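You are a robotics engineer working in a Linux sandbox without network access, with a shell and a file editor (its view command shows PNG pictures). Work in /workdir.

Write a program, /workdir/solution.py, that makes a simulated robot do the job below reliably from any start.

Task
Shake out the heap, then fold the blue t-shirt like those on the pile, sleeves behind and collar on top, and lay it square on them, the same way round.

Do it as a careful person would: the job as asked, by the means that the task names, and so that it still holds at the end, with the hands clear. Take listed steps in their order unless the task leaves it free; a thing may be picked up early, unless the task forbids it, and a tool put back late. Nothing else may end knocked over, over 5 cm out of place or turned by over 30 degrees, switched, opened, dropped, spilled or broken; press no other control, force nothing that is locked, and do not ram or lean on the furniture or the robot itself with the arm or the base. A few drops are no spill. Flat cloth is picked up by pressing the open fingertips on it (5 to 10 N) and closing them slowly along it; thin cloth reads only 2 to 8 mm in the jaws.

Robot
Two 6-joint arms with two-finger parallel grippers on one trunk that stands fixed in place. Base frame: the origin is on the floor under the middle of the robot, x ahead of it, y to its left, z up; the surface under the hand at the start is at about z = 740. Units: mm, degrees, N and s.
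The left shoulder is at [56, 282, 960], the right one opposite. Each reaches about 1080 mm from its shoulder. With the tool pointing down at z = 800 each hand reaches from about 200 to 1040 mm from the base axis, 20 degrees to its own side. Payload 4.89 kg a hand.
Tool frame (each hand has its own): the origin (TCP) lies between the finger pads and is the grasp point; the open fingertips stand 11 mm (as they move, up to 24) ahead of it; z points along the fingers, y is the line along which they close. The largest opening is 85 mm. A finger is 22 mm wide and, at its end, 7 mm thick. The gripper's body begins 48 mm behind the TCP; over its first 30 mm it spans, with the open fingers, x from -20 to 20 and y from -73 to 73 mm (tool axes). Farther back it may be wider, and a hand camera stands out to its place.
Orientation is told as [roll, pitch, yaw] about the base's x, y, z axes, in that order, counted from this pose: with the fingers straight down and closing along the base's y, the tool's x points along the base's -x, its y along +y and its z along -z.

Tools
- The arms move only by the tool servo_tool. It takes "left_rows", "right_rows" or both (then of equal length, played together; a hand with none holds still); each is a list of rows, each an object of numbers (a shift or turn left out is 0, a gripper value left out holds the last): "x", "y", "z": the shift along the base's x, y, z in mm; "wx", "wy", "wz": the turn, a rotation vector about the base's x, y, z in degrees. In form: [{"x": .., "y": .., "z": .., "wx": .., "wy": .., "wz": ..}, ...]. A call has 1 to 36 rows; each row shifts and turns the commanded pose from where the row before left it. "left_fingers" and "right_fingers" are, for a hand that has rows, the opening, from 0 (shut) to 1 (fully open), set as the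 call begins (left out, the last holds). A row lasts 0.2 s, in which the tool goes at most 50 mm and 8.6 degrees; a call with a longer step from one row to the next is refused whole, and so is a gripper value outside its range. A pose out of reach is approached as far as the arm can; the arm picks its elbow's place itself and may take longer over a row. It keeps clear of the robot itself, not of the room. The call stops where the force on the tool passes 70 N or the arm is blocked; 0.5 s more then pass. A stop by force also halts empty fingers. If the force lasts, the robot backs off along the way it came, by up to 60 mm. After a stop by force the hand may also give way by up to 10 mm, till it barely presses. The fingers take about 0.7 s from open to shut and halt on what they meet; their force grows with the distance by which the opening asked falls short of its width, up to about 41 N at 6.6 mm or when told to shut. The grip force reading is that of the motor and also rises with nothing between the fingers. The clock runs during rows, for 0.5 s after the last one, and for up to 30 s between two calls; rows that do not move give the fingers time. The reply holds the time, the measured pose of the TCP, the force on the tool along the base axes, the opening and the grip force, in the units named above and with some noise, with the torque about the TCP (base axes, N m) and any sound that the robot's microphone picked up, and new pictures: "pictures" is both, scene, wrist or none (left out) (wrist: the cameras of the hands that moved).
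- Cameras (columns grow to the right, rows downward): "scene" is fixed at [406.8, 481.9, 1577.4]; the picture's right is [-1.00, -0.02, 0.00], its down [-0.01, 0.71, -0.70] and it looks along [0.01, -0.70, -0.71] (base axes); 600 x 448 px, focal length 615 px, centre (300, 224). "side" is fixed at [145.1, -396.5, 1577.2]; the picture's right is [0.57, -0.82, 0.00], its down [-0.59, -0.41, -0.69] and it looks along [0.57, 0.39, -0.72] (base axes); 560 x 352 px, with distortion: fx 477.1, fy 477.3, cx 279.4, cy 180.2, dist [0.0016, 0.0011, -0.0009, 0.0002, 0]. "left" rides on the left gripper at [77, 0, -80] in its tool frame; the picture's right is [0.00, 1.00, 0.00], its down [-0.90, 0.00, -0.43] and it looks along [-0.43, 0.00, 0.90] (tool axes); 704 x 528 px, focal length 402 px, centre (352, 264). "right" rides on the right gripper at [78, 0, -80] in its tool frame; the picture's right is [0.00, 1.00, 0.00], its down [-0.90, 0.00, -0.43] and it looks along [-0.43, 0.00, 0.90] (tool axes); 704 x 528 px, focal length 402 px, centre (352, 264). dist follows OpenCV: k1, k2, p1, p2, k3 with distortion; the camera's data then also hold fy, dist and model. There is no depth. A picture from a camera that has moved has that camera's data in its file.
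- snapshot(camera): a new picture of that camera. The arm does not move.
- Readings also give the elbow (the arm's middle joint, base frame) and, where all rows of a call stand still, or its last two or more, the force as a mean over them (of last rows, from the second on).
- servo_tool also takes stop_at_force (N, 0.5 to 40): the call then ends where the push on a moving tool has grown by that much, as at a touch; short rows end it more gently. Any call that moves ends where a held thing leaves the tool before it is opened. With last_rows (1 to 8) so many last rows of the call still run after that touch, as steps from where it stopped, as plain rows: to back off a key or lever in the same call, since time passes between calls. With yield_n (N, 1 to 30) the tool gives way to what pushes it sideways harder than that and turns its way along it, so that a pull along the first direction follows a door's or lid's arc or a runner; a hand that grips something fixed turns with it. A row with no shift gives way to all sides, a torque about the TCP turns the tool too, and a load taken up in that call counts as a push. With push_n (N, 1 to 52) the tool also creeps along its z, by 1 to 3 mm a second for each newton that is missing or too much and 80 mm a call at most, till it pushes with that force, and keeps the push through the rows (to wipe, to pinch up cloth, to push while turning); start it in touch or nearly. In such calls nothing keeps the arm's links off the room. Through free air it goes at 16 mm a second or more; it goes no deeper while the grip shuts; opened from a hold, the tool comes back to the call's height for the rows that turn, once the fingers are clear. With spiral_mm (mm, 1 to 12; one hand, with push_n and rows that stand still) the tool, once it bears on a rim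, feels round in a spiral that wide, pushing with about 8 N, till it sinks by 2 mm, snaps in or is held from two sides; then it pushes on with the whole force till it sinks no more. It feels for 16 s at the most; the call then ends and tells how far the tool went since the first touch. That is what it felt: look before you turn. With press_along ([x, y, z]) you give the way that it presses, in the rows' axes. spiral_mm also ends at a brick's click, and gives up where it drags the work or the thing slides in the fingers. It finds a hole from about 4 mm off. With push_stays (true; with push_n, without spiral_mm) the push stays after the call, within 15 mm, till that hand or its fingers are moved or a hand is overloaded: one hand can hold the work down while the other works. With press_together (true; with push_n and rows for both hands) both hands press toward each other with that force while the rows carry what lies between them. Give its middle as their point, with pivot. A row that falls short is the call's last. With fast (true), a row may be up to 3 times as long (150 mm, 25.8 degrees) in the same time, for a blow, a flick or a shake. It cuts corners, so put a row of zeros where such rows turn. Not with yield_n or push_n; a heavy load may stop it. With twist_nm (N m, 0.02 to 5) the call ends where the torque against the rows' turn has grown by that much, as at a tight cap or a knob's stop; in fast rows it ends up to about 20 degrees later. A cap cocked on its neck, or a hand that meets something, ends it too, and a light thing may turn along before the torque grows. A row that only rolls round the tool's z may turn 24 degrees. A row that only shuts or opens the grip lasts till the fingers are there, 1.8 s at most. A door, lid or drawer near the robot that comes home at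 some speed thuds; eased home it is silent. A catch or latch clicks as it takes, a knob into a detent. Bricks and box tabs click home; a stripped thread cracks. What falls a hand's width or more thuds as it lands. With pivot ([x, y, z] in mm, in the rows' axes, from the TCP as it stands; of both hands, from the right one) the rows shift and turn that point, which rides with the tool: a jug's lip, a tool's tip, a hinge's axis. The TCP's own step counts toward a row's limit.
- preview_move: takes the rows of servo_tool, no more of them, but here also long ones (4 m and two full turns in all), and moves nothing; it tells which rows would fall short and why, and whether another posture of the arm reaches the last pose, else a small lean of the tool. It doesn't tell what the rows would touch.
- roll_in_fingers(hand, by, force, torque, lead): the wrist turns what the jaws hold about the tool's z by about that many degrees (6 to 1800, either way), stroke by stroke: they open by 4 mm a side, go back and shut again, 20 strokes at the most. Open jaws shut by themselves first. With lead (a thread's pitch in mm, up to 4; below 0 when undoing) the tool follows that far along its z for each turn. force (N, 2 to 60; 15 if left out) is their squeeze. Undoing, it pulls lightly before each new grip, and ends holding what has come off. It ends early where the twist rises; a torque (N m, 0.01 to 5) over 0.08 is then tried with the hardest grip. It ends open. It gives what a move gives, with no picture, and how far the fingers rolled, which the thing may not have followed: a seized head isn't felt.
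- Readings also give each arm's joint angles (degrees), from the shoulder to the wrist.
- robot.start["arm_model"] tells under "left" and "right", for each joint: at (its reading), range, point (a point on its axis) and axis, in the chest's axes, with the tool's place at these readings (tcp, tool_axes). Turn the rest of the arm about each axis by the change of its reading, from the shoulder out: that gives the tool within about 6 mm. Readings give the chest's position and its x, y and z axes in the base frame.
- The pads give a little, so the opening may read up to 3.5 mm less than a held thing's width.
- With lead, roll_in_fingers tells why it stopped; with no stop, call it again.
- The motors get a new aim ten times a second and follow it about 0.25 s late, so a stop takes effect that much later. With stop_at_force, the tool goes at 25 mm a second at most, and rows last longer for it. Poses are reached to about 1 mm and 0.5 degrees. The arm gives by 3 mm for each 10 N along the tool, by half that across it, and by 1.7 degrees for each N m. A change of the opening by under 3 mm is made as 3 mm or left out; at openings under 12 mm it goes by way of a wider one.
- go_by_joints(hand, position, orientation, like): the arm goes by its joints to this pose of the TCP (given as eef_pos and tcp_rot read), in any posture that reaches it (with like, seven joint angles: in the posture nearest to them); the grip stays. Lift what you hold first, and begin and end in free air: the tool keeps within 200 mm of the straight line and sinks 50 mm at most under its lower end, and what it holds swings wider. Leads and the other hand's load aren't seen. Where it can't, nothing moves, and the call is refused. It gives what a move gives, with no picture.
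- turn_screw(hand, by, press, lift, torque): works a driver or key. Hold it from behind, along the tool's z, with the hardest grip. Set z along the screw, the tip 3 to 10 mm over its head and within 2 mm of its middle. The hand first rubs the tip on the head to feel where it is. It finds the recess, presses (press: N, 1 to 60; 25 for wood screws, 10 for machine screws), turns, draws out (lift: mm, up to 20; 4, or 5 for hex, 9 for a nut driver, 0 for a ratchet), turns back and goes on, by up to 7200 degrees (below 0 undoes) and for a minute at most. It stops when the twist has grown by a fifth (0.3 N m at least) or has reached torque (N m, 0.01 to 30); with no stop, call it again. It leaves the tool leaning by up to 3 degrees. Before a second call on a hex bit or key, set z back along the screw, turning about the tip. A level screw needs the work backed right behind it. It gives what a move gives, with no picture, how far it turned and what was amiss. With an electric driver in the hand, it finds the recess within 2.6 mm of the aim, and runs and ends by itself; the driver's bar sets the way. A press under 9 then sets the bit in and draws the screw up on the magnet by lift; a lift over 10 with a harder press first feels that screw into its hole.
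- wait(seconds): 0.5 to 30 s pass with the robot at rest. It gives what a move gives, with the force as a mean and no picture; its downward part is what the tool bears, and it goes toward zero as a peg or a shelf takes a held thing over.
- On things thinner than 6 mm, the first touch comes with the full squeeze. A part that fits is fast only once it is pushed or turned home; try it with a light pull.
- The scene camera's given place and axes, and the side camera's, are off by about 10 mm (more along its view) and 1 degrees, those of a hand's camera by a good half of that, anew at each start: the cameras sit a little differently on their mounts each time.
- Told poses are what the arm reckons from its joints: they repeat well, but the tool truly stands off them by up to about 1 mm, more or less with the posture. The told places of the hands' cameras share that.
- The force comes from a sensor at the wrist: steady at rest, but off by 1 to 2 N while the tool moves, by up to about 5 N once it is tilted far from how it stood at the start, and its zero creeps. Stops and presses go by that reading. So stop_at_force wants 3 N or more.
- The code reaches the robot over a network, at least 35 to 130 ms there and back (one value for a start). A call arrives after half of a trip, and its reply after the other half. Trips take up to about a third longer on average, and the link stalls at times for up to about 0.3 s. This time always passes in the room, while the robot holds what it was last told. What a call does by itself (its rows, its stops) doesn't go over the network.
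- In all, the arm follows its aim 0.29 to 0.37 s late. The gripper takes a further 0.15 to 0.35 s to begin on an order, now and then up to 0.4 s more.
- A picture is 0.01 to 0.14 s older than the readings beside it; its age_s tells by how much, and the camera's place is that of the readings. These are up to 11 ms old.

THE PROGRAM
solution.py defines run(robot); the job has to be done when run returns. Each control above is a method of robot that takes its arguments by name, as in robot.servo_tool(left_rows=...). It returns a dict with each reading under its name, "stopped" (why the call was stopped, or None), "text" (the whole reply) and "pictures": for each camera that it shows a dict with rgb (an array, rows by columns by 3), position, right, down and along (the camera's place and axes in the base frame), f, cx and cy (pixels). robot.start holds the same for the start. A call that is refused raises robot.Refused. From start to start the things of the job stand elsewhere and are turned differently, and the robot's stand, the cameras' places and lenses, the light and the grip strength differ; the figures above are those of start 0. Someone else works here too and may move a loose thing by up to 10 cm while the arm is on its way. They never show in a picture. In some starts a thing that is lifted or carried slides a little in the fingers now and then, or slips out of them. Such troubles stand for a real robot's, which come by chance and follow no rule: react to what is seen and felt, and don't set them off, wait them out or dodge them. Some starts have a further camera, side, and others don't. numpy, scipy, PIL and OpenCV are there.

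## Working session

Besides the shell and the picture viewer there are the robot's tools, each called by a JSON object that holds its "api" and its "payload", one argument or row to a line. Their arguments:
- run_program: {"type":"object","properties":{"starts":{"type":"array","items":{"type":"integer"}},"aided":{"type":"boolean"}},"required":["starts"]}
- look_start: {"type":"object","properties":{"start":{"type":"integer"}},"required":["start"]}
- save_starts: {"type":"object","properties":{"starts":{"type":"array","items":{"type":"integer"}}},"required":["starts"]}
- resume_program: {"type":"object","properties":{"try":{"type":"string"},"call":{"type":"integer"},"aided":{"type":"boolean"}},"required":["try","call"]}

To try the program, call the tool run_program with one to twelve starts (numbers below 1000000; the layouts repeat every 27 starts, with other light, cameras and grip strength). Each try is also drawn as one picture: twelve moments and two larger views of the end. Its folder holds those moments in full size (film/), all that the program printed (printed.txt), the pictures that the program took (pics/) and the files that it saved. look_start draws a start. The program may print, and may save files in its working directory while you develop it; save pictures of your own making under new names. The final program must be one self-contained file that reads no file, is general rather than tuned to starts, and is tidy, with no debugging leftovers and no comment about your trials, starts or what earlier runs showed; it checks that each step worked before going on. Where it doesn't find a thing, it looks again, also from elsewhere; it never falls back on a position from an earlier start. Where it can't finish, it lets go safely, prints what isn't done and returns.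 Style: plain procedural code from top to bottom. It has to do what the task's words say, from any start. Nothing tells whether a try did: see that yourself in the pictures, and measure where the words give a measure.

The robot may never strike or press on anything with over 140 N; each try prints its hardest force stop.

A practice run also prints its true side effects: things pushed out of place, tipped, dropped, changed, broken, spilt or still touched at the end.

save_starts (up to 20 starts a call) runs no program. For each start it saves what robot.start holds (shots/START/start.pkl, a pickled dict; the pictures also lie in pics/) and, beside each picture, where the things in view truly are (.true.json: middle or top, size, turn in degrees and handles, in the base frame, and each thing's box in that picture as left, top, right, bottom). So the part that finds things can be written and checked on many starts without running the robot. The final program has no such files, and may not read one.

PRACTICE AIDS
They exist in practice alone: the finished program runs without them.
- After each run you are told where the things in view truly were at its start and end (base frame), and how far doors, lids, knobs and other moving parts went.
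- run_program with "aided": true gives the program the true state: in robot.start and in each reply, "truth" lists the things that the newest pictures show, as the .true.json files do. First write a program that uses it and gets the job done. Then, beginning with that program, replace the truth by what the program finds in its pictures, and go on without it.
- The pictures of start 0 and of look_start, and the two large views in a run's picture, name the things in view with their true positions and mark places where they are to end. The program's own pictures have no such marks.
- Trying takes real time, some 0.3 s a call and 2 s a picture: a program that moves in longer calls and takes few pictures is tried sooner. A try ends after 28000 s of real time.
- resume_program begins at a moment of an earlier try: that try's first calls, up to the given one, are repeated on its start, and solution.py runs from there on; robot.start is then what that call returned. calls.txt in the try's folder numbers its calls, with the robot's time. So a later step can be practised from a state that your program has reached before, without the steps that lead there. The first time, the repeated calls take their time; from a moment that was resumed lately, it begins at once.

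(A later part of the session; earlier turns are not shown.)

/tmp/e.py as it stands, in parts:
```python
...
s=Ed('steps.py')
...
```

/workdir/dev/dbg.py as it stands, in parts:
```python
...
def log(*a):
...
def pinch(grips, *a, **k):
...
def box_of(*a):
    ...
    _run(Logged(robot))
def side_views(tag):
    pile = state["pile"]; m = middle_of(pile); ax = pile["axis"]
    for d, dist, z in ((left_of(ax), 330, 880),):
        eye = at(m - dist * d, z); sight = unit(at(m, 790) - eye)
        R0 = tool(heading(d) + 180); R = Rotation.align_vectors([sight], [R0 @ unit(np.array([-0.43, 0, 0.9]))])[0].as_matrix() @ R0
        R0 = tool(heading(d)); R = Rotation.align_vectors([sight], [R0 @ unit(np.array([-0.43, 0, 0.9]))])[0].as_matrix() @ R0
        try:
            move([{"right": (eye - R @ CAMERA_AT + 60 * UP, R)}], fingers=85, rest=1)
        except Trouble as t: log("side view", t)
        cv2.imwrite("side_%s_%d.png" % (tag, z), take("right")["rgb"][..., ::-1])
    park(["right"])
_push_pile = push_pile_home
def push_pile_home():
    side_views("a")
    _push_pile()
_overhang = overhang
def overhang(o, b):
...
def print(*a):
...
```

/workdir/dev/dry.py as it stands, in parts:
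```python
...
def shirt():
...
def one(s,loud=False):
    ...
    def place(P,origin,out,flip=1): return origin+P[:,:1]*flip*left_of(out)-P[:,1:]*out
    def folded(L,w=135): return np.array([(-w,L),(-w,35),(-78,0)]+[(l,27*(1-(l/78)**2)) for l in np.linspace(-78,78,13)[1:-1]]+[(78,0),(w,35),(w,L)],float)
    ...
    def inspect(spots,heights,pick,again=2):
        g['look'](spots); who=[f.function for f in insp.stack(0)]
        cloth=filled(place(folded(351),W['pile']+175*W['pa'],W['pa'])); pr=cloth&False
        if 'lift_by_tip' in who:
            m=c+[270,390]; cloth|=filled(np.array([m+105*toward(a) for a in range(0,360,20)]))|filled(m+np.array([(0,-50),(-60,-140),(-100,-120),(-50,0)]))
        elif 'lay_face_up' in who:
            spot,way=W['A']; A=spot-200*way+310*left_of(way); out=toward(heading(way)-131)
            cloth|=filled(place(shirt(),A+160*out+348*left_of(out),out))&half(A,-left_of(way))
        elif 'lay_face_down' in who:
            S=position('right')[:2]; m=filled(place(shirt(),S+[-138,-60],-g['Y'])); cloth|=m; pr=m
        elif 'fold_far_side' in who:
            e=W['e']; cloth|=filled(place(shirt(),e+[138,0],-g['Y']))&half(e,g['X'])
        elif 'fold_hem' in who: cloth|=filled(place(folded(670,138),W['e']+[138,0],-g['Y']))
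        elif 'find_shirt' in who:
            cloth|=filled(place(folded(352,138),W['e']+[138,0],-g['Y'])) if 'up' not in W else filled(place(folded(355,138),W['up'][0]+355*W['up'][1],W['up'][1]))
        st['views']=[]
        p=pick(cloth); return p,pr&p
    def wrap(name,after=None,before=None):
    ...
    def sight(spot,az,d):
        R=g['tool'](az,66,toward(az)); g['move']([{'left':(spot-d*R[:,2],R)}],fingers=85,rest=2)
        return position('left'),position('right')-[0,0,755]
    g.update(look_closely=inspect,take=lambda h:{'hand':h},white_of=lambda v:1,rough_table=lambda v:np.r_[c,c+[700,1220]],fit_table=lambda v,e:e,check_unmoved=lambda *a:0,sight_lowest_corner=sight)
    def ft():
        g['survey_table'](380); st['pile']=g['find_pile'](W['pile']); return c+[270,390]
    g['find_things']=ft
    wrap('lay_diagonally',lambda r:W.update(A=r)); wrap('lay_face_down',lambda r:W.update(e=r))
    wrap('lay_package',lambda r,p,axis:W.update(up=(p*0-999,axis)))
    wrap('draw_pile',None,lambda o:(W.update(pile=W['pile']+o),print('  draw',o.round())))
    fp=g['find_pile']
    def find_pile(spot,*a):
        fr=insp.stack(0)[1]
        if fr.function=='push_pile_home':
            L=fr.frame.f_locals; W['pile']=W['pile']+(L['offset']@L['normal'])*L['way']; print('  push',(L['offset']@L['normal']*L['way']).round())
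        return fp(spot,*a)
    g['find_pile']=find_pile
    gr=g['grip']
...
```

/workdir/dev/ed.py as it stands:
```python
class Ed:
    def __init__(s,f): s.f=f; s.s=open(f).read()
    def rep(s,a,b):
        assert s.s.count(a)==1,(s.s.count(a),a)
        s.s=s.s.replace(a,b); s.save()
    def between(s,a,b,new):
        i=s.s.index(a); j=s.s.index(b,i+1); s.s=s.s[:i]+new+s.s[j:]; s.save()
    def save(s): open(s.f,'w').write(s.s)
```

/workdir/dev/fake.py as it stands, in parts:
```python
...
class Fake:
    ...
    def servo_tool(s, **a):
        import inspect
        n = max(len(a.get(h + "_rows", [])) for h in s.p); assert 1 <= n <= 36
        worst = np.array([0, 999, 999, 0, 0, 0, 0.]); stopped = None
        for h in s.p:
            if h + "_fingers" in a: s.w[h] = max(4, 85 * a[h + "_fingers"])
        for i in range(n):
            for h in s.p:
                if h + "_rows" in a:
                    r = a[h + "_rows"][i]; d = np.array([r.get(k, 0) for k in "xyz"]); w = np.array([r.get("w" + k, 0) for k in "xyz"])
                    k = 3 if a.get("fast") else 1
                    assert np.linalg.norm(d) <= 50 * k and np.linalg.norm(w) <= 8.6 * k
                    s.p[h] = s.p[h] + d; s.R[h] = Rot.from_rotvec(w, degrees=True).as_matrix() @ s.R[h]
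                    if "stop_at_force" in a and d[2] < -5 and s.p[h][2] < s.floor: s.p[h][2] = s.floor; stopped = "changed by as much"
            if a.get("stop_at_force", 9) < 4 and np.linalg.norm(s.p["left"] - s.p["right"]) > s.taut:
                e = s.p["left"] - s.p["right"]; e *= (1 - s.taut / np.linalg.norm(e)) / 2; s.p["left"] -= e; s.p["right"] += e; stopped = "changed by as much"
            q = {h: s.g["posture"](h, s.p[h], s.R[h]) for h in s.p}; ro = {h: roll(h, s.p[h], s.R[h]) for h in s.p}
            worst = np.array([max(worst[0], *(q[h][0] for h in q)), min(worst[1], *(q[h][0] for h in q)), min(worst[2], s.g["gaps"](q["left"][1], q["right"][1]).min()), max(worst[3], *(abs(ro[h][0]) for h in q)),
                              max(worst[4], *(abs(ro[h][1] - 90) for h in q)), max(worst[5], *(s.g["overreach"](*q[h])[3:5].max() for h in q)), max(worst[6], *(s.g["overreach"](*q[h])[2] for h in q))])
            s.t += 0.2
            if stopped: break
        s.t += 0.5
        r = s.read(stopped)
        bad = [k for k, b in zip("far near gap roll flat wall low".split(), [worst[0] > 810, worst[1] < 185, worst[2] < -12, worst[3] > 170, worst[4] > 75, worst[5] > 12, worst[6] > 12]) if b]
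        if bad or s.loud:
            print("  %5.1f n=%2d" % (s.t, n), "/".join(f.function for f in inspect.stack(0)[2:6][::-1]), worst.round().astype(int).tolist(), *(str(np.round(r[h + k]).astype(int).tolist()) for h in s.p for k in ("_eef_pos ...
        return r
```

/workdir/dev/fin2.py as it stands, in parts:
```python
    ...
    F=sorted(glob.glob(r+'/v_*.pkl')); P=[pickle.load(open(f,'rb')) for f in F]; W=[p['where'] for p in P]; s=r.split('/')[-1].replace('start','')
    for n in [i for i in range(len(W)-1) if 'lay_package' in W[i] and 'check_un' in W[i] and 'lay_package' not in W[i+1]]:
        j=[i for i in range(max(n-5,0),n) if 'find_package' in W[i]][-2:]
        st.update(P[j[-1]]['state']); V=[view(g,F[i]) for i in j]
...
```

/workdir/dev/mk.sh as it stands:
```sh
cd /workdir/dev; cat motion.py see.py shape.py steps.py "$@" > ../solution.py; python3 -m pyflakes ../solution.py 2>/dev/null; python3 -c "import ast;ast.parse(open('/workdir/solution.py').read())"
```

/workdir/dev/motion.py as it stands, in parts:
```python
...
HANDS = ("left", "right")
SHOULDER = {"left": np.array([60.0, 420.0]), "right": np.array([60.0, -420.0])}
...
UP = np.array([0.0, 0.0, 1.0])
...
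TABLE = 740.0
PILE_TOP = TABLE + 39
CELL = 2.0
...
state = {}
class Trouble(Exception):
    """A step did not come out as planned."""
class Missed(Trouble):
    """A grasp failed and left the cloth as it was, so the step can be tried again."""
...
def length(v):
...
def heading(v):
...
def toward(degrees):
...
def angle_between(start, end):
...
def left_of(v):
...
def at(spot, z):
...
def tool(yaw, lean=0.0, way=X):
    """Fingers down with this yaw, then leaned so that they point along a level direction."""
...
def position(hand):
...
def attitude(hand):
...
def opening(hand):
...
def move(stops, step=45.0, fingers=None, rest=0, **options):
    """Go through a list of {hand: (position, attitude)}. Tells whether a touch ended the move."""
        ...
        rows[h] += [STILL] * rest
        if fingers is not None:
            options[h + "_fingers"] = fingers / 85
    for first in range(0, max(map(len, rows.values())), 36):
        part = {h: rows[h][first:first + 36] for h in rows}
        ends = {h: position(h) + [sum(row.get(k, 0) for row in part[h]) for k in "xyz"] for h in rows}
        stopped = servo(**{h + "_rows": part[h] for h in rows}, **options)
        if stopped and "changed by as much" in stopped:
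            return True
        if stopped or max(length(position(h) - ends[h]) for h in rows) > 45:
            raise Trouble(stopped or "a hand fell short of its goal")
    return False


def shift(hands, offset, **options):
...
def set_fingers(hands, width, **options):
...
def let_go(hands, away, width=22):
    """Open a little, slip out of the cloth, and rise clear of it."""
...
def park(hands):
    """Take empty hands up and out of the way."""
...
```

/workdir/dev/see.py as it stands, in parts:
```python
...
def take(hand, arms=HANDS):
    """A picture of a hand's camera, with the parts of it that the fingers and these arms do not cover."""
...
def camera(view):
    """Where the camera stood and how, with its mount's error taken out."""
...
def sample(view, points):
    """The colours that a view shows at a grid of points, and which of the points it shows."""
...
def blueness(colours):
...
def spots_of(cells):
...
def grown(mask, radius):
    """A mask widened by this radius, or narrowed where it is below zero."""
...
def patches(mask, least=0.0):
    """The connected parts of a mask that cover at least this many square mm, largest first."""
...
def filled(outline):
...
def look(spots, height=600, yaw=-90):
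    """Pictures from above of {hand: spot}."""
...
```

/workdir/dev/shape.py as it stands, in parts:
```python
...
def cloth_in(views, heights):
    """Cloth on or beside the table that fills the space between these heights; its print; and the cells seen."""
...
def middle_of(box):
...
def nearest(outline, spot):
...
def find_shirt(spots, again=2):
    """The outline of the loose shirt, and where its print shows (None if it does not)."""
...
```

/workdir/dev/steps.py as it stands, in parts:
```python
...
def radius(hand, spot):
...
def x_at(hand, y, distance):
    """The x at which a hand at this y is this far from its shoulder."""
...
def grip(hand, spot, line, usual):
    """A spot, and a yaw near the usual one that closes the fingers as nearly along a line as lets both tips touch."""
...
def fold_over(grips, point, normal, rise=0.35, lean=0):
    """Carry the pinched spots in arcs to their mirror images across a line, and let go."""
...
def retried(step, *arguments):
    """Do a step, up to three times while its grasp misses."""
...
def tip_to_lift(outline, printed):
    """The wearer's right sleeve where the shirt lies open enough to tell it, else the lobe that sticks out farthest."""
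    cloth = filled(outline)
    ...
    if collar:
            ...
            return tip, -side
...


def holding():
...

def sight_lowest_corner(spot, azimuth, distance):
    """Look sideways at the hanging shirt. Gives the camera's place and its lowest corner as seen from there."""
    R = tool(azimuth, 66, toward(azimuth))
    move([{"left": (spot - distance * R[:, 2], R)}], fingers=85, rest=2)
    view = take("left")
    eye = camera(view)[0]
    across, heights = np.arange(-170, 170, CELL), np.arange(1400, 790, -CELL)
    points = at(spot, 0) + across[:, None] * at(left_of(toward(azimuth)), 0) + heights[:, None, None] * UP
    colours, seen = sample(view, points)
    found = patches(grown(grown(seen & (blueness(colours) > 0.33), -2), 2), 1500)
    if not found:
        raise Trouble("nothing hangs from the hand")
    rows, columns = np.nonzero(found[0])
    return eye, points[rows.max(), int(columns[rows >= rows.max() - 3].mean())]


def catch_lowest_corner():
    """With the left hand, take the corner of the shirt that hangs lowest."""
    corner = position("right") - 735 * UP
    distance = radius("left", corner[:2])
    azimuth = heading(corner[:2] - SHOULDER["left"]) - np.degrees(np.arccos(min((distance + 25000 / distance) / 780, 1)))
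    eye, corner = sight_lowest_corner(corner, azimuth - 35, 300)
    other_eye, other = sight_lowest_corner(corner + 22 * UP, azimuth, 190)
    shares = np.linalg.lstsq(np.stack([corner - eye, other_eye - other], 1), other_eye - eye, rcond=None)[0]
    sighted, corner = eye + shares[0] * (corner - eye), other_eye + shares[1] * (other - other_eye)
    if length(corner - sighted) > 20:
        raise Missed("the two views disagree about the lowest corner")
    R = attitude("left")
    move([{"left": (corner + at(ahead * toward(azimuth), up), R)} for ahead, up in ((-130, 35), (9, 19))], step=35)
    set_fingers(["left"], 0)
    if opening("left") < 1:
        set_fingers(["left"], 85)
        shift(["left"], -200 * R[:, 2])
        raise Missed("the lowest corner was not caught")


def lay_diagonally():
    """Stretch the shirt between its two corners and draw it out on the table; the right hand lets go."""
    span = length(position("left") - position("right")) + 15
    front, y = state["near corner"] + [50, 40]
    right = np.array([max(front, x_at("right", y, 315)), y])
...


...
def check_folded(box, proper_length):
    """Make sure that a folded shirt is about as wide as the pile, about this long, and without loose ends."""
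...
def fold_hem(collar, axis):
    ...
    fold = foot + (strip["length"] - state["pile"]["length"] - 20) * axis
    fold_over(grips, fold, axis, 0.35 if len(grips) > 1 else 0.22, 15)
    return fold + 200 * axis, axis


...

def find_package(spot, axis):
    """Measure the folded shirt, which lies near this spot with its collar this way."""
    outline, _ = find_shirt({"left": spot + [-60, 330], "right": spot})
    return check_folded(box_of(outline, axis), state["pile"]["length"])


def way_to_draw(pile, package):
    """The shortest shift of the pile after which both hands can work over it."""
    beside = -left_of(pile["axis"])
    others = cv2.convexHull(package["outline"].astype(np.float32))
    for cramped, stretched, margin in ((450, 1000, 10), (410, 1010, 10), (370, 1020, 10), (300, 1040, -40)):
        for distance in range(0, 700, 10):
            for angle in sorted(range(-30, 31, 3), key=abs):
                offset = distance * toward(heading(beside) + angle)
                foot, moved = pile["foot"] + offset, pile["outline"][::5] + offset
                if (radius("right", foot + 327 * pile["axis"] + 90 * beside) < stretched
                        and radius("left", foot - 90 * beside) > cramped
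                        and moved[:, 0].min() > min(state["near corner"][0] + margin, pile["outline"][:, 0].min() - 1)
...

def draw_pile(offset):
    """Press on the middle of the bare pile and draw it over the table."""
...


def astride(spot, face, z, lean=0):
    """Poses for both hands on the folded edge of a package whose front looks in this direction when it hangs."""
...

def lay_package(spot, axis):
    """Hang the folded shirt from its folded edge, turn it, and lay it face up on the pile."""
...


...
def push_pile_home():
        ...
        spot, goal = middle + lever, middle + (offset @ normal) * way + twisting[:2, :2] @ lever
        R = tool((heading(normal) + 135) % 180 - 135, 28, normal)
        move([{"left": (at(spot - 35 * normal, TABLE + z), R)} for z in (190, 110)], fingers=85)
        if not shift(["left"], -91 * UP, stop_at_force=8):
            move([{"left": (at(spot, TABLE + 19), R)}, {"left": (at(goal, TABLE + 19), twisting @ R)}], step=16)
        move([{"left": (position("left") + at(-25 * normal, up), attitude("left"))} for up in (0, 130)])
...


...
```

View /workdir/dev/m.png

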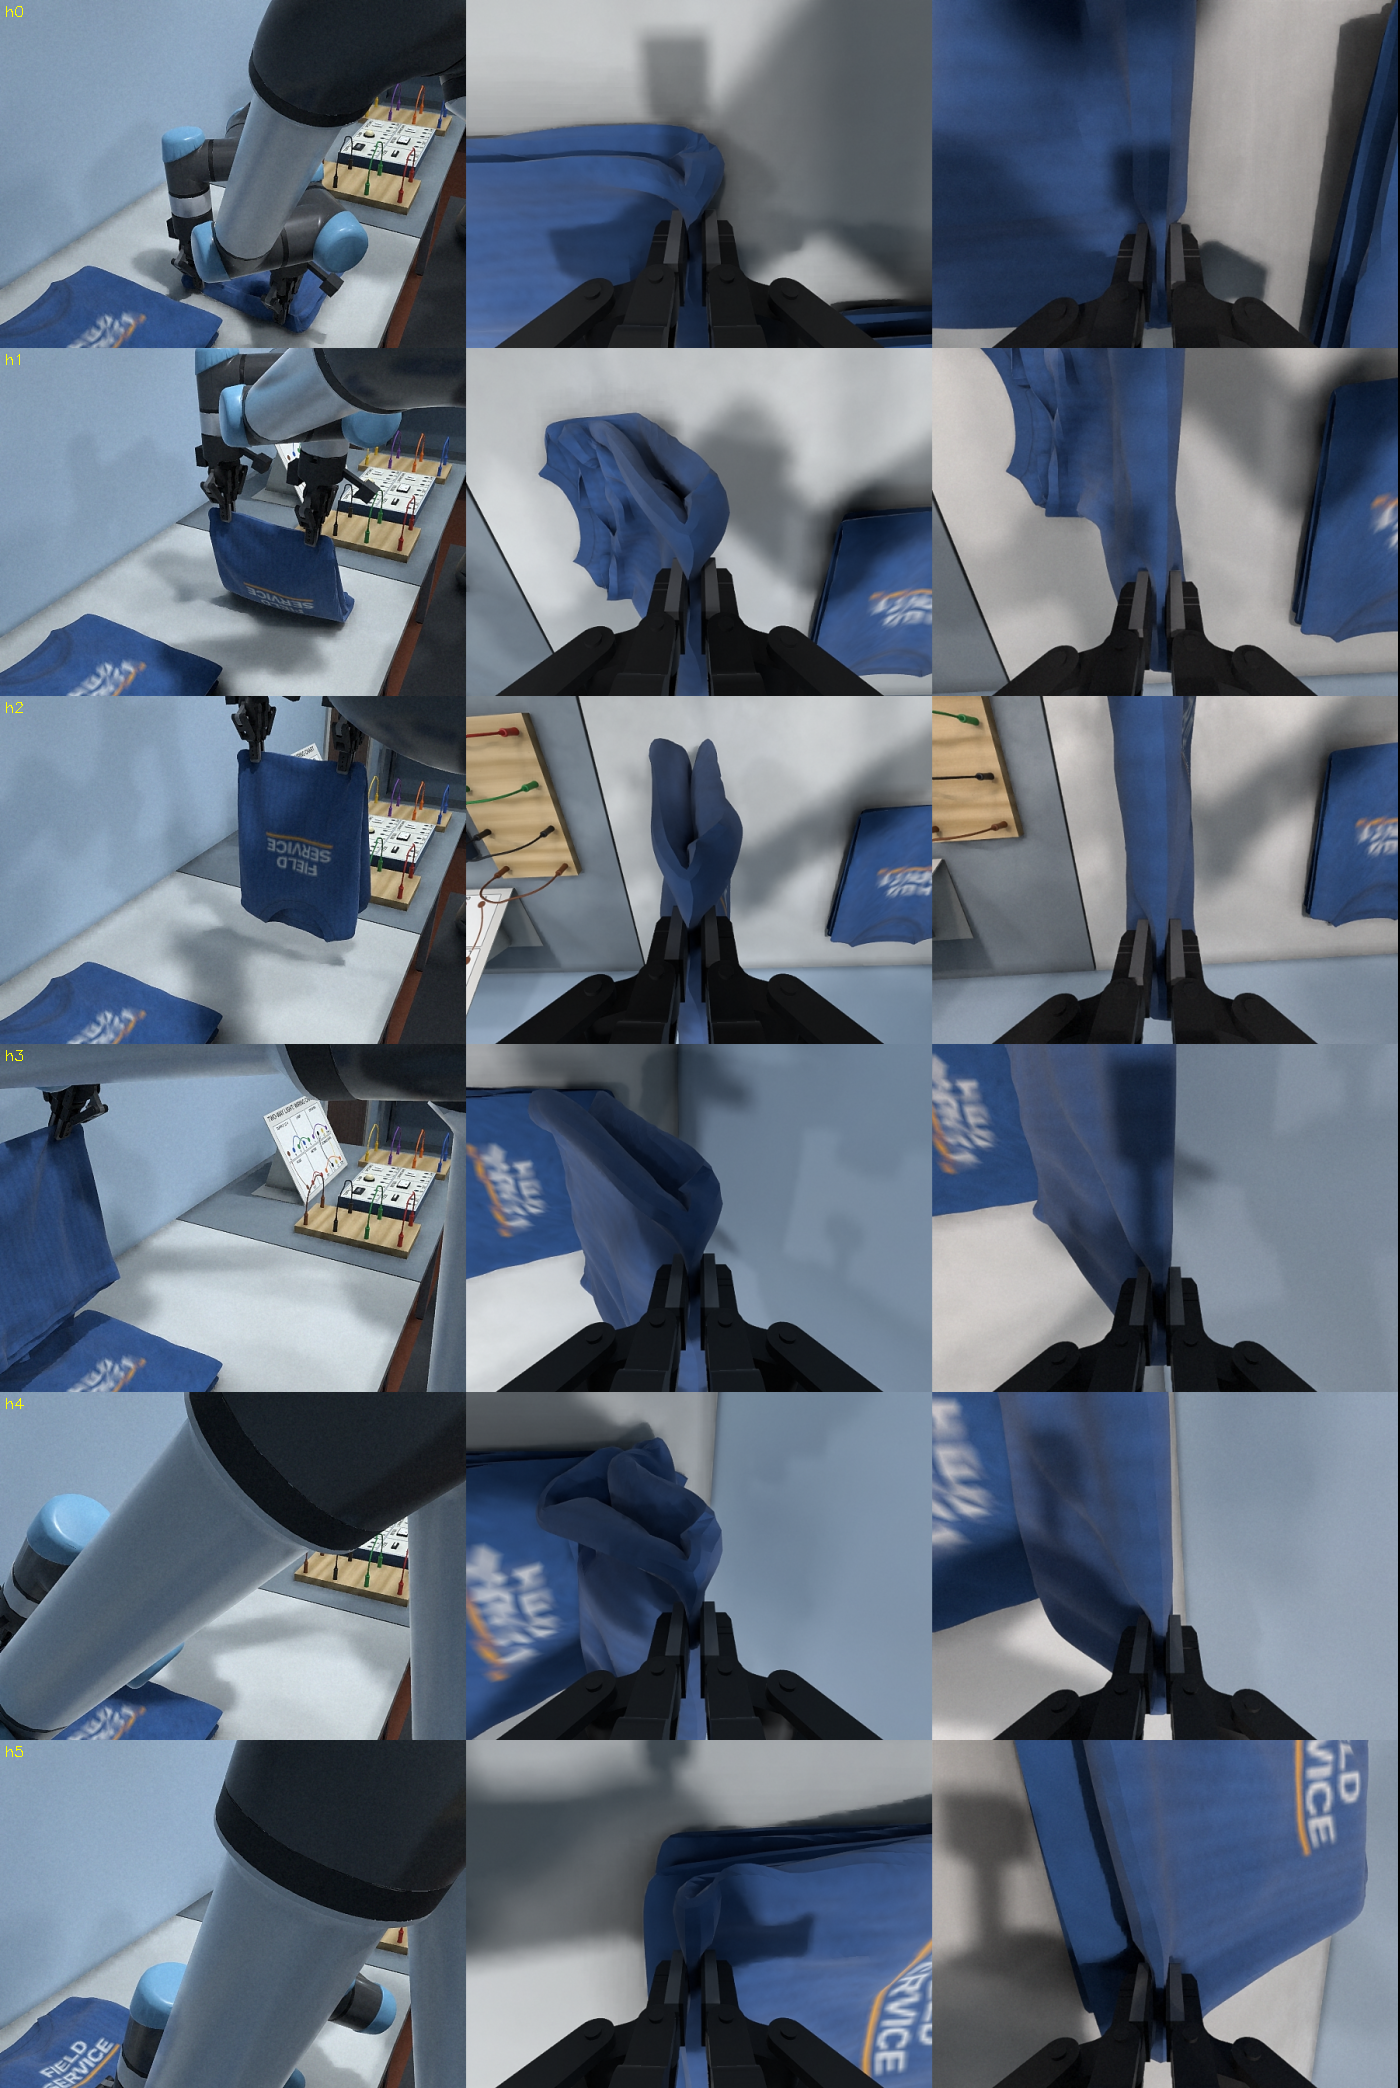

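```bash
cd /workdir/dev; python3 - <<'E'
from ed import Ed
e=Ed('motion.py')
e.rep('''            return True
        if stopped or''','''            return True
        if stopped and "left the tool" in stopped and min(map(opening, rows)) > 15:
            return move(stops[-1:], step)
        if stopped or''')
e=Ed('steps.py')
e.between('def sight_lowest_corner','def lay_diagonally','''def sight_lowest_corner(spot, azimuth, distance):
    """Look sideways at the hanging shirt. Gives the camera's place, and its lowest corner as seen from there or None."""
    R = tool(azimuth, 66, toward(azimuth))
    move([{"left": (spot - distance * R[:, 2], R)}], fingers=85, rest=2)
    view = take("left", arms=())
    across, heights = np.arange(-170, 170, CELL), np.arange(1400, 790, -CELL)
    points = at(spot, 0) + across[:, None] * at(left_of(toward(azimuth)), 0) + heights[:, None, None] * UP
    colours, seen = sample(view, points)
    for patch in patches(grown(grown(seen & (blueness(colours) > 0.33), -2), 2), 1500):
        rows, columns = np.nonzero(patch)
        if heights[rows.min()] > spot[2] + 60:
            return camera(view)[0], points[rows.max(), int(columns[rows >= rows.max() - 3].mean())]
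    return camera(view)[0], None


def catch_lowest_corner():
    """With the left hand, take the corner of the shirt that hangs lowest. A shirt that hangs short is lowered first."""
    spot = at(position("right"), 955)
    distance = radius("left", spot[:2])
    azimuth = heading(spot[:2] - SHOULDER["left"]) - np.degrees(np.arccos(min((distance + 25000 / distance) / 780, 1)))
    while True:
        eye, corner = sight_lowest_corner(spot, azimuth - 35, 300)
        if corner is not None and corner[2] < 1050:
            break
        if position("right")[2] < 1420 or "right" not in holding():
            raise Trouble("the shirt does not hang from the hand")
        shift(["right"], -100 * UP)
    other_eye, other = sight_lowest_corner(corner + 22 * UP, azimuth, 190)
    if other is None:
        raise Missed("the lowest corner went out of sight")
    shares = np.linalg.lstsq(np.stack([corner - eye, other_eye - other], 1), other_eye - eye, rcond=None)[0]
    sighted, corner = eye + shares[0] * (corner - eye), other_eye + shares[1] * (other - other_eye)
    if length(corner - sighted) > 20:
        raise Missed("the two views disagree about the lowest corner")
    R = attitude("left")
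    move([{"left": (corner + at(ahead * toward(azimuth), up), R)} for ahead, up in ((-130, 35), (9, 19))], step=35)
    set_fingers(["left"], 0)
    if opening("left") < 1:
        set_fingers(["left"], 85)
        shift(["left"], -200 * R[:, 2])
        raise Missed("the lowest corner was not caught")


''')
e.rep('''    fold_over(grips, fold, axis, 0.35 if len(grips) > 1 else 0.22, 15)''','''    level = {h: (spots[h] + (14 + 0.03 * (foot - spots[h])[0]) * axis, grips[h][1]) for h in grips}
    fold_over(level, fold, axis, 0.35 if len(grips) > 1 else 0.22, 15)''')
e.between('def find_package','def draw_pile','''def find_package(spot, axis):
    """Measure the folded shirt, which lies near this spot with its collar this way."""
    outline, printed = find_shirt({"left": spot + [-60, 330], "right": spot})
    return {**check_folded(box_of(outline, axis), state["pile"]["length"]), "face up": printed is not None}


def place_for_pile(package):
    """Where the pile's foot has to be, beside the folded shirt, for both hands to work over it."""
    pile = state["pile"]
    spread = pile["outline"] - pile["foot"]
    y = min(max(package["outline"][:, 1].max() + 35 - spread[:, 1].min(), 60), pile["foot"][1])
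    least, most = x_at("left", y + 90, 460), x_at("right", y - 90 + 327 * pile["axis"][1], 930) - 327
    x = np.clip(pile["foot"][0], least, most) if least < most else (least + most) / 2
    return np.array([max(x, state["near corner"][0] + 10 - spread[:, 0].min()), y])


''')
e.between('def lay_package','def push_pile_home','''def hang_package(package):
    """Take a folded shirt up by its folded edge. Gives the direction in which its front then looks."""
    axis, foot = package["axis"], package["foot"]
    face = axis if package["face up"] else -axis
    pinch({h: grip(h, nearest(package["outline"], p[:2]) + 8 * axis, axis, heading(face) - 90)
           for h, (p, _) in astride(foot, face, 0).items()}, width=56, push=12, top=TABLE + 20, least=2.6)
    move([astride(foot + ahead * axis, face, TABLE + z) for ahead, z in ((13, 75), (108, 245), (218, 430))], step=35, rest=4)
    return face


def skew_of_package(face):
    """By how many degrees the hanging package points to the left, told from its left shoulder."""
    across, beside = np.mgrid[-80:80:CELL, 10:130:CELL]
    points = position("left") + across[..., None] * at(face, 0) + beside[..., None] * at(left_of(face), 0) - 280 * UP
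    colours, seen = sample(take("left"), points)
    found = patches(grown(grown(seen & (blueness(colours) > 0.22), -3), 3), 400)
    return np.clip((beside[found[0]].max() - 62) / 5, -4, 4) if found else 0


def lay_package(spot, axis, foot, new_axis, top):
    """Hang the folded shirt from its folded edge, turn it, and lay it face up on a surface of this height."""
    face = hang_package(find_package(spot, axis))
    axis = toward(heading(new_axis) - skew_of_package(face))
    start = (position("left") + position("right"))[:2] / 2
    move([astride(start + share * (foot + 250 * axis - start), toward(heading(face) + share * angle_between(face, axis)),
                  PILE_TOP + 400, 30 * share) for share in (1 / 3, 2 / 3, 1)] +
         [astride(foot + 327 * axis, axis, top + 390, 45)], step=35, rest=5)
    stops = ((327, 340, 45), (67, 78, 40), (7, 36, 40))
    move([astride(foot + ahead * axis, axis, top + z, lean) for ahead, z, lean in stops], step=30)
    if len(holding()) < 2:
        raise Trouble("the folded shirt has slipped out of a hand")
    let_go(HANDS, -50 * axis)
    park(HANDS)


def stack(spot, axis):
    """Bring the pile within reach, and lay the folded shirt square on it. A shirt in the pile's way is moved first."""
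    package = find_package(spot, axis)
    state["pile"] = find_pile(middle_of(state["pile"]), state["pile"]["axis"])
    state.setdefault("home", state["pile"])
    if place_for_pile(package)[1] > 470:
        foot = np.array([max(state["near corner"][0] + 60, 470), state["near corner"][1] + 80])
        retried(lay_package, spot, axis, foot, X, TABLE)
        spot, axis = foot + 175 * X, X
        package = find_package(spot, axis)
    state["stacking"] = True
    draw_pile(place_for_pile(package) - state["pile"]["foot"])
    pile = state["pile"]
    retried(lay_package, spot, axis, pile["foot"], pile["axis"], PILE_TOP)
    if overhang(find_pile(middle_of(pile), pile["axis"], PILE_TOP + 12)["outline"], pile) > 25:
        raise Trouble("the shirt does not lie square on the pile")


def take_off_pile():
    """Pick the shirt up from on or beside the pile."""
    pile = state["pile"]
    state["views"] = look({"left": middle_of(pile), "right": middle_of(pile) - 400 * Y})
    depths = ndimage.distance_transform_edt(cloth_in(state["views"], [TABLE + 20])[0] & ~filled(pile["outline"]))
    spot = spots_of(np.unravel_index(depths.argmax(), depths.shape))
    if depths.max() * CELL < 45:
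        spot = pile["foot"] + 290 * pile["axis"] - 90 * left_of(pile["axis"])
    park(["right"])
    pinch({"left": grip("left", spot, pile["axis"], -45)}, top=PILE_TOP + 45)


''')
e.rep('tool((heading(normal) + 135) % 180 - 135, 28, normal)','tool((heading(normal) + 135) % 180 - 135, 20, normal)')
e.rep('shift(["left"], -91 * UP, stop_at_force=8)','shift(["left"], -93 * UP, stop_at_force=8)')
e.rep('(at(spot, TABLE + 19), R)}, {"left": (at(goal, TABLE + 19)','(at(spot, TABLE + 17), R)}, {"left": (at(goal, TABLE + 17)')
e=Ed('dbg.py')
e.between('def side_views','_overhang = ','''_skew = skew_of_package
def skew_of_package(face):
    r = _skew(face); log("SKEW", float(r)); return r
''')
e=Ed('dry.py')
e.rep("wrap('lay_package',lambda r,p,axis:W.update(up=(p*0-999,axis)))","wrap('lay_package',lambda r,p,a,foot,axis,top:W.update(up=(foot if top<750 else foot*0-999,axis))); g['skew_of_package']=lambda f:0")
e.rep("else filled(place(folded(355,138),W['up'][0]+355*W['up'][1],W['up'][1]))","else filled(place(folded(355,142),W['up'][0]+355*W['up'][1],W['up'][1])); pr=cloth if 'up' in W else pr")
e.rep("print('  draw',o.round())","print('  draw',o.round(),'foot',(st['pile']['foot']+o).round())")
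E
time python3 dry.py 7 26 17 8 0 22 2 18
```

```text
layout 7 [350.  28.] (584, 997, -94)
  grip turned -60 right [815. 197.] lay_face_up
  grip turned -45 right [885. 152.] fold_far_side
  grip turned 25 right [629. 332.] hang_package
  draw [ -14. -567.] foot [395. 442.]
  push [ 14. 567.]
  sim 281 s, cpu 2
layout 26 [350. -72.] (563, 943, -90)
  grip turned -25 right [793. 153.] lay_face_up
  grip turned -50 right [929.  52.] fold_far_side
  draw [  17. -533.] foot [405. 410.]
  push [-16. 533.]
  sim 240 s, cpu 1
layout 17 [ 300. -122.] (590, 840, -90)
  grip turned -35 right [905.   4.] fold_far_side
  grip turned 55 right [459. 494.] fold_hem
  145.7 n=25 retried/fold_hem/pinch/move [798, 519, -14, 104, 11, 0, 0] [659, 494, 894] [0, 0, 0] [459, 494, 894] [6, -25, 54] gap
  draw [  23. -479.] foot [437. 361.]
  push [-24. 479.]
  sim 240 s, cpu 1
layout 8 [ 450. -172.] (727, 800, -97)
  grip turned 65 right [860. 107.] lay_face_up
  grip turned -50 right [949. -49.] fold_far_side
  grip turned 45 right [501. 444.] fold_hem
  draw [ -76. -473.] foot [476. 349.]
  push [ 76. 473.]
  sim 242 s, cpu 1
layout 0 [ 250. -472.] (530, 508, -105)
  draw [ 128. -392.] foot [488. 162.]
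  push [-43. 369.]
  push [-85.  23.]
  sim 241 s, cpu 1
layout 22 [ 200. -422.] (412, 550, -89)
  draw [ 240. -413.] foot [476. 134.]
  push [-174.  415.]
  push [-66.  -1.]
  sim 241 s, cpu 1
layout 2 [ 400. -622.] (709, 338, -100)
  draw [   0. -309.] foot [536.  60.]
  push [ -0. 309.]
  sim 231 s, cpu 1
layout 18 [ 550. -472.] (810, 510, -80)
  grip turned -70 right [1049. -272.] fold_far_side
  grip turned 30 right [803. 218.] fold_hem
  draw [ -54. -395.] foot [583.  84.]
  push [ 55. 396.]
  sim 236 s, cpu 1
real	0m10.214s
user	0m10.270s
sys	0m0.288s
```

```bash
cd /workdir/dev; sed -i "s/The wearer's right sleeve where/The wearer's left sleeve where/" steps.py; python3 dry.py | grep -v 'grip turned\|sim ' | tr '\n' ' ' | sed 's/layout/\n/g' | cut -c1-330; sh mk.sh dbg.py
```

```text
 0 [ 250. -472.] (530, 508, -105)   draw [ 128. -392.] foot [488. 162.]   push [-43. 369.]   push [-85.  23.] 
 1 [ 250. -572.] (477, 382, -91)   draw [ 131. -325.] foot [432.  60.]   push [-123.  324.] 
 2 [ 400. -622.] (709, 338, -100)   draw [   0. -309.] foot [536.  60.]   push [ -0. 309.] 
 3 [ 400. -422.] (621, 598, -91)   draw [  34. -461.] foot [479. 140.]   push [-34. 460.] 
 4 [ 500. -322.] (791, 655, -92)   144.5 n=19 retried/fold_hem/pinch/move [770, 628, -15, 84, 11, 0, 0] [754, 294, 894] [-2, 3, 0] [554, 294, 894] [2, -3, 0] gap   draw [ -91. -491.] foot [524. 170.]   push [ 91. 491.] 
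 5 [ 450. -572.] (736, 370, -83)   draw [  -4. -288.] foot [557.  60.]   push [  4. 288.] 
 6 [ 350. -272.] (630, 691, -93)   140.5 n=19 retried/fold_hem/pinch/move [771, 561, -15, 89, 11, 0, 0] [688, 344, 894] [-1, 3, 0] [487, 344, 894] [2, -3, 0] gap   draw [  45. -473.] foot [500. 228.]   push [-44. 473.] 
 7 [350.  28.] (584, 997, -94)   draw [ -14. -567.] foot [395. 442.]   push [ 14. 567.] 
 8 [ 450. -172.] (727, 800, -97)   draw [ -76. -473.] foot [476. 349.]   push [ 76. 473.] 
 9 [ 300. -522.] (607, 440, -85)   draw [   0. -365.] foot [432.  60.]   push [ -0. 365.] 
 10 [ 400. -422.] (724, 529, -94)   draw [ -10. -385.] foot [539. 156.]   push [ 10. 385.] 
 11 [ 450. -522.] (713, 455, -98)   draw [   0. -403.] foot [539.  77.]   push [  0. 404.] 
 12 [ 450. -372.] (759, 574, -81)   draw [ -79. -411.] foot [506. 136.]   push [ 78. 411.] 
 13 [ 400. -322.] (639, 619, -85)   140.1 n=19 retried/fold_hem/pinch/move [725, 562, -15, 84, 11, 0, 0] [682, 294, 894] [-1, 3, 0] [483, 294, 894] [2, -3, 0] gap   draw [  23. -445.] foot [487. 159.]   push [-22. 445.] 
 14 [ 250. -372.] (564, 581, -95)   draw [ 101. -431.] foot [489. 165.]   push [-102.  431.] 
 15 [ 500. -472.] (790, 500, -90)   draw [ -50. -413.] foot [564.  87.]   push [ 50. 413.] 
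 16 [ 400. -322.] (690, 640, -90)   141.1 n=19 retried/fold_hem/pinch/move [725, 562, -15, 84, 11, 0, 0] [683, 294, 894] [-1, 3, 0] [482, 294, 894] [2, -3, 0] gap   draw [   0. -479.] foot [514. 161.]   push [  0. 479.] 
 17 [ 300. -122.] (590, 840, -90)   145.7 n=25 retried/fold_hem/pinch/move [798, 519, -14, 104, 11, 0, 0] [659, 494, 894] [0, 0, 0] [459, 494, 894] [6, -25, 54] gap   draw [  23. -479.] foot [437. 361.]   push [-24. 479.] 
 18 [ 550. -472.] (810, 510, -80)   draw [ -54. -395.] foot [583.  84.]   push [ 55. 396.] 
 19 [ 200. -522.] (543, 438, -99)   draw [  78. -383.] foot [447.  82.]   push [-78. 383.] 
 20 [ 450. -522.] (738, 429, -88)   draw [   0. -363.] foot [562.  60.]   push [  0. 363.] 
 21 [ 300. -622.] (533, 332, -84)   draw [  74. -254.] foot [432.  60.]   push [-74. 254.] 
 22 [ 200. -422.] (412, 550, -89)   draw [ 240. -413.] foot [476. 134.]   push [-174.  415.]   push [-66.  -1.] 
 23 [ 300. -122.] (590, 840, -90)   145.7 n=25 retried/fold_hem/pinch/move [798, 519, -14, 104, 11, 0, 0] [659, 494, 894] [0, 0, 0] [459, 494, 894] [6, -25, 54] gap   draw [  23. -479.] foot [437. 361.]   push [-24. 479.] 
 24 [ 300. -422.] (546, 522, -83)   draw [ 105. -367.] foot [476. 133.]   push [-105.  367.] 
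 25 [ 500. -522.] (785, 472, -86)   draw [ -43. -400.] foot [566.  60.]   push [ 42. 400.] 
 26 [350. -72.] (563, 943, -90)   draw [  17. -533.] foot [405. 410.]   push [-16. 533.] 
```

```bash
cd /workdir/dev; python3 - <<'E'
from ed import Ed
e=Ed('fake.py')
e.rep("            s.t += 0.2\n","""            s.t += 0.2
            G = s.g["gaps"](q["left"][1], q["right"][1]); N = 'hand wrist knuckle forearm elbow upper lens'.split()
            if G.min() < -12: print("      row", i, N[G.argmin() // 7], N[G.argmin() % 7], round(G.min()), s.p["left"].round(), s.p["right"].round())
""")
E
python3 dry.py 4 17
```

```text
layout 4 [ 500. -322.] (791, 655, -92)
  grip turned -60 right [ 999. -196.] fold_far_side
      row 15 wrist hand -15 [743. 275. 933.] [566. 230. 933.]
      row 16 wrist hand -15 [749. 284. 914.] [560. 262. 914.]
  144.5 n=19 retried/fold_hem/pinch/move [770, 628, -15, 84, 11, 0, 0] [754, 294, 894] [-2, 3, 0] [554, 294, 894] [2, -3, 0] gap
  draw [ -91. -491.] foot [524. 170.]
  push [ 91. 491.]
  sim 240 s, cpu 1
layout 17 [ 300. -122.] (590, 840, -90)
  grip turned -35 right [905.   4.] fold_far_side
  grip turned 55 right [459. 494.] fold_hem
      row 17 wrist hand -14 [633. 451. 982.] [483. 351. 982.]
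  145.7 n=25 retried/fold_hem/pinch/move [798, 519, -14, 104, 11, 0, 0] [659, 494, 894] [0, 0, 0] [459, 494, 894] [6, -25, 54] gap
  draw [  23. -479.] foot [437. 361.]
  push [-24. 479.]
  sim 240 s, cpu 1
```

{"api": "run_program", "payload": {
  "starts": [61,80,71,76,54,56]
}}

```text
start 61: the program ran to its end; ended at 1350 s after 642 calls; force stops 0; side effects: none; picture: runs/041_start61/film.png
truly, at the start (base frame, mm): blue t-shirt middle [561.0, 463.0, 784.0], its own corners (two of the hem, then the upper outer ends) [[468.0, 480.0, 744.0], [576.0, 479.0, 742.0], [449.0, 360.0, 752.0], [511.0, 539.0, 741.0]], the middle of its top edge [659.0, 402.0, 744.0], 12% lying open
truly, at the end (base frame, mm): blue t-shirt middle [569.0, 292.0, 773.0], its own corners (two of the hem, then the upper outer ends) [[709.0, 282.0, 743.0], [607.0, 365.0, 757.0], [518.0, 149.0, 775.0], [500.0, 364.0, 741.0]], the middle of its top edge [487.0, 350.0, 798.0], 18% lying open
t=276 An attempt failed: a fold came out 292 by 393 mm
t=362 An attempt failed: the shirt has not fallen open
t=635 An attempt failed: cloth sticks out of a fold
t=694 Trying again: the two views disagree about the lowest corner
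t=700 Trying again: the two views disagree about the lowest corner
t=704 An attempt failed: the two views disagree about the lowest corner
t=795 An attempt failed: the shirt has not fallen open
t=929 Trying again: a pinch caught too little cloth
t=946 Trying again: a pinch caught too little cloth
t=964 An attempt failed: a pinch caught too little cloth
t=1230 An attempt failed: cloth sticks out of a fold
t=1320 An attempt failed: the shirt has not fallen open
t=1320 Not done: the shirt does not lie folded and square on the pile

start 80: the program ran to its end; ended at 1043 s after 469 calls; force stops 0; side effects: none; picture: runs/041_start80/film.png
truly, at the start (base frame, mm): blue t-shirt middle [566.0, 408.0, 784.0], its own corners (two of the hem, then the upper outer ends) [[472.0, 406.0, 744.0], [578.0, 426.0, 742.0], [477.0, 286.0, 752.0], [502.0, 473.0, 741.0]], the middle of its top edge [675.0, 368.0, 744.0], 12% lying open
truly, at the end (base frame, mm): blue t-shirt middle [586.0, 200.0, 771.0], its own corners (two of the hem, then the upper outer ends) [[390.0, 165.0, 753.0], [587.0, 277.0, 751.0], [512.0, 9.0, 746.0], [694.0, 326.0, 741.0]], the middle of its top edge [554.0, 276.0, 801.0], 19% lying open
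t=288 An attempt failed: the shirt does not lie square on the pile
t=413 An attempt failed: the shirt has not fallen open
t=495 An attempt failed: the shirt has not fallen open
t=687 An attempt failed: a fold came out 252 by 651 mm
t=759 An attempt failed: the shirt has not fallen open
t=843 An attempt failed: the shirt has not fallen open
t=927 An attempt failed: the shirt has not fallen open
t=1010 An attempt failed: the shirt has not fallen open
t=1010 Not done: the shirt does not lie folded and square on the pile

start 71: the program ran to its end; ended at 1213 s after 531 calls; force stops 0; side effects: none; picture: runs/041_start71/film.png
truly, at the start (base frame, mm): blue t-shirt middle [478.0, 287.0, 784.0], its own corners (two of the hem, then the upper outer ends) [[392.0, 247.0, 745.0], [481.0, 308.0, 742.0], [445.0, 138.0, 752.0], [392.0, 320.0, 741.0]], the middle of its top edge [593.0, 294.0, 744.0], 12% lying open; folded blue t-shirt middle [636.0, 834.0, 769.0], turned -81.0 degrees
truly, at the end (base frame, mm): blue t-shirt middle [518.0, 153.0, 771.0], its own corners (two of the hem, then the upper outer ends) [[327.0, 104.0, 743.0], [581.0, 207.0, 772.0], [478.0, -31.0, 768.0], [651.0, 275.0, 741.0]], the middle of its top edge [548.0, 270.0, 813.0], 19% lying open
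t=63 Trying again: the two views disagree about the lowest corner
t=68 Trying again: the two views disagree about the lowest corner
t=73 An attempt failed: the two views disagree about the lowest corner
t=366 An attempt failed: the shirt does not lie square on the pile
t=497 An attempt failed: the shirt has not fallen open
t=583 An attempt failed: the shirt has not fallen open
t=882 An attempt failed: the shirt does not lie square on the pile
t=1010 An attempt failed: the shirt has not fallen open
t=1096 An attempt failed: the shirt has not fallen open
t=1181 An attempt failed: the shirt has not fallen open
t=1181 Not done: the shirt does not lie folded and square on the pile

start 76: the program ran to its end; ended at 824 s after 454 calls; force stops 0; side effects: none; picture: runs/041_start76/film.png
truly, at the start (base frame, mm): blue t-shirt middle [511.0, -23.0, 784.0], its own corners (two of the hem, then the upper outer ends) [[418.0, -5.0, 744.0], [527.0, -8.0, 742.0], [399.0, -125.0, 752.0], [462.0, 54.0, 741.0]], the middle of its top edge [609.0, -84.0, 744.0], 12% lying open
truly, at the end (base frame, mm): blue t-shirt middle [628.0, -63.0, 747.0], its own corners (two of the hem, then the upper outer ends) [[898.0, 287.0, 753.0], [498.0, 266.0, 742.0], [376.0, -252.0, 741.0], [746.0, -207.0, 741.0]], the middle of its top edge [619.0, -360.0, 744.0], 69% lying open
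t=129 An attempt failed: the shirt does not lie face up
t=187 Trying again: the tip lay beyond the right hand's reach
t=244 An attempt failed: the shirt has not fallen open
t=366 An attempt failed: the shirt does not lie face up
t=405 Trying again: a pinch caught too little cloth
t=431 Trying again: a pinch caught too little cloth
t=456 An attempt failed: a pinch caught too little cloth
t=491 Trying again: a pinch caught too little cloth
t=517 Trying again: a pinch caught too little cloth
t=542 An attempt failed: a pinch caught too little cloth
t=578 Trying again: a pinch caught too little cloth
t=604 Trying again: a pinch caught too little cloth
t=630 An attempt failed: a pinch caught too little cloth
t=666 Trying again: a pinch caught too little cloth
t=692 Trying again: a pinch caught too little cloth
t=718 An attempt failed: a pinch caught too little cloth
t=754 Trying again: a pinch caught too little cloth
t=779 Trying again: a pinch caught too little cloth
t=805 An attempt failed: a pinch caught too little cloth
t=805 Not done: the shirt does not lie folded and square on the pile

start 54: the program ran to its end; ended at 343 s after 171 calls; force stops 0; side effects: none; picture: runs/041_start54/film.png
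truly, at the start (base frame, mm): blue t-shirt middle [502.0, -75.0, 784.0], its own corners (two of the hem, then the upper outer ends) [[410.0, -94.0, 744.0], [510.0, -54.0, 742.0], [437.0, -212.0, 752.0], [427.0, -23.0, 741.0]], the middle of its top edge [616.0, -94.0, 744.0], 12% lying open; folded blue t-shirt middle [530.0, 508.0, 769.0], turned -105.0 degrees; folded blue t-shirt middle [544.0, 514.0, 749.0], turned -107.0 degrees
truly, at the end (base frame, mm): blue t-shirt middle [509.0, 532.0, 794.0], its own corners (two of the hem, then the upper outer ends) [[673.0, 583.0, 784.0], [610.0, 437.0, 782.0], [597.0, 538.0, 786.0], [565.0, 458.0, 817.0]], the middle of its top edge [691.0, 498.0, 781.0], 27% lying open

start 56: the program ran to its end; ended at 1052 s after 513 calls; force stops 0; side effects: none; picture: runs/041_start56/film.png
truly, at the start (base frame, mm): blue t-shirt middle [673.0, -238.0, 784.0], its own corners (two of the hem, then the upper outer ends) [[581.0, -260.0, 745.0], [681.0, -218.0, 742.0], [611.0, -377.0, 752.0], [597.0, -188.0, 741.0]], the middle of its top edge [787.0, -255.0, 744.0], 12% lying open; folded blue t-shirt middle [709.0, 338.0, 769.0], turned -100.0 degrees; folded blue t-shirt middle [725.0, 340.0, 749.0], turned -103.0 degrees
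truly, at the end (base frame, mm): blue t-shirt middle [669.0, -254.0, 743.0], its own corners (two of the hem, then the upper outer ends) [[490.0, 106.0, 742.0], [916.0, 93.0, 742.0], [684.0, -377.0, 741.0], [372.0, -415.0, 678.0]], the middle of its top edge [683.0, -561.0, 742.0], 80% lying open
t=61 Trying again: the two views disagree about the lowest corner
t=66 Trying again: the two views disagree about the lowest corner
t=71 An attempt failed: the two views disagree about the lowest corner
t=352 An attempt failed: the shirt does not lie square on the pile
t=476 An attempt failed: the shirt has not fallen open
t=596 An attempt failed: the shirt does not lie face up
t=646 Trying again: the two views disagree about the lowest corner
t=651 Trying again: the two views disagree about the lowest corner
t=656 An attempt failed: the two views disagree about the lowest corner
t=740 An attempt failed: the shirt has not fallen open
t=798 Trying again: the two views disagree about the lowest corner
t=803 Trying again: the two views disagree about the lowest corner
t=874 An attempt failed: the shirt does not lie face up
t=929 Trying again: the tip lay beyond the right hand's reach
t=1031 An attempt failed: the shirt does not lie face up
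t=1031 Not done: the shirt does not lie folded and square on the pile
```

```bash
cd /workdir/dev; sed -i "s/if 'lay_package' in W\[i\] and 'check_un' in W\[i\] and 'lay_package' not in W\[i+1\]/if 'skew_of' in W[i]/; s/range(max(n-5,0),n)/range(max(n-6,0),n)/" fin2.py; python3 fin2.py '041_start*'; grep -H 'SKEW\|OVERHANG.*stack [0-9]' ../runs/041_start*/log.txt
```

```text
../runs/041_start54/log.txt:SKEW -2.0
../runs/041_start54/log.txt:OVERHANG fold_and_stack/stack 22.2
../runs/041_start56/log.txt:SKEW -4.0
../runs/041_start56/log.txt:OVERHANG fold_and_stack/stack 42.2
../runs/041_start61/log.txt:SKEW -0.4
../runs/041_start61/log.txt:SKEW -2.4
../runs/041_start61/log.txt:SKEW -0.8
../runs/041_start71/log.txt:SKEW -1.2
../runs/041_start71/log.txt:OVERHANG fold_and_stack/stack 37.5
../runs/041_start71/log.txt:SKEW -2.0
../runs/041_start71/log.txt:OVERHANG fold_and_stack/stack 32.1
../runs/041_start80/log.txt:SKEW -4.0
../runs/041_start80/log.txt:OVERHANG fold_and_stack/stack 33.7
```

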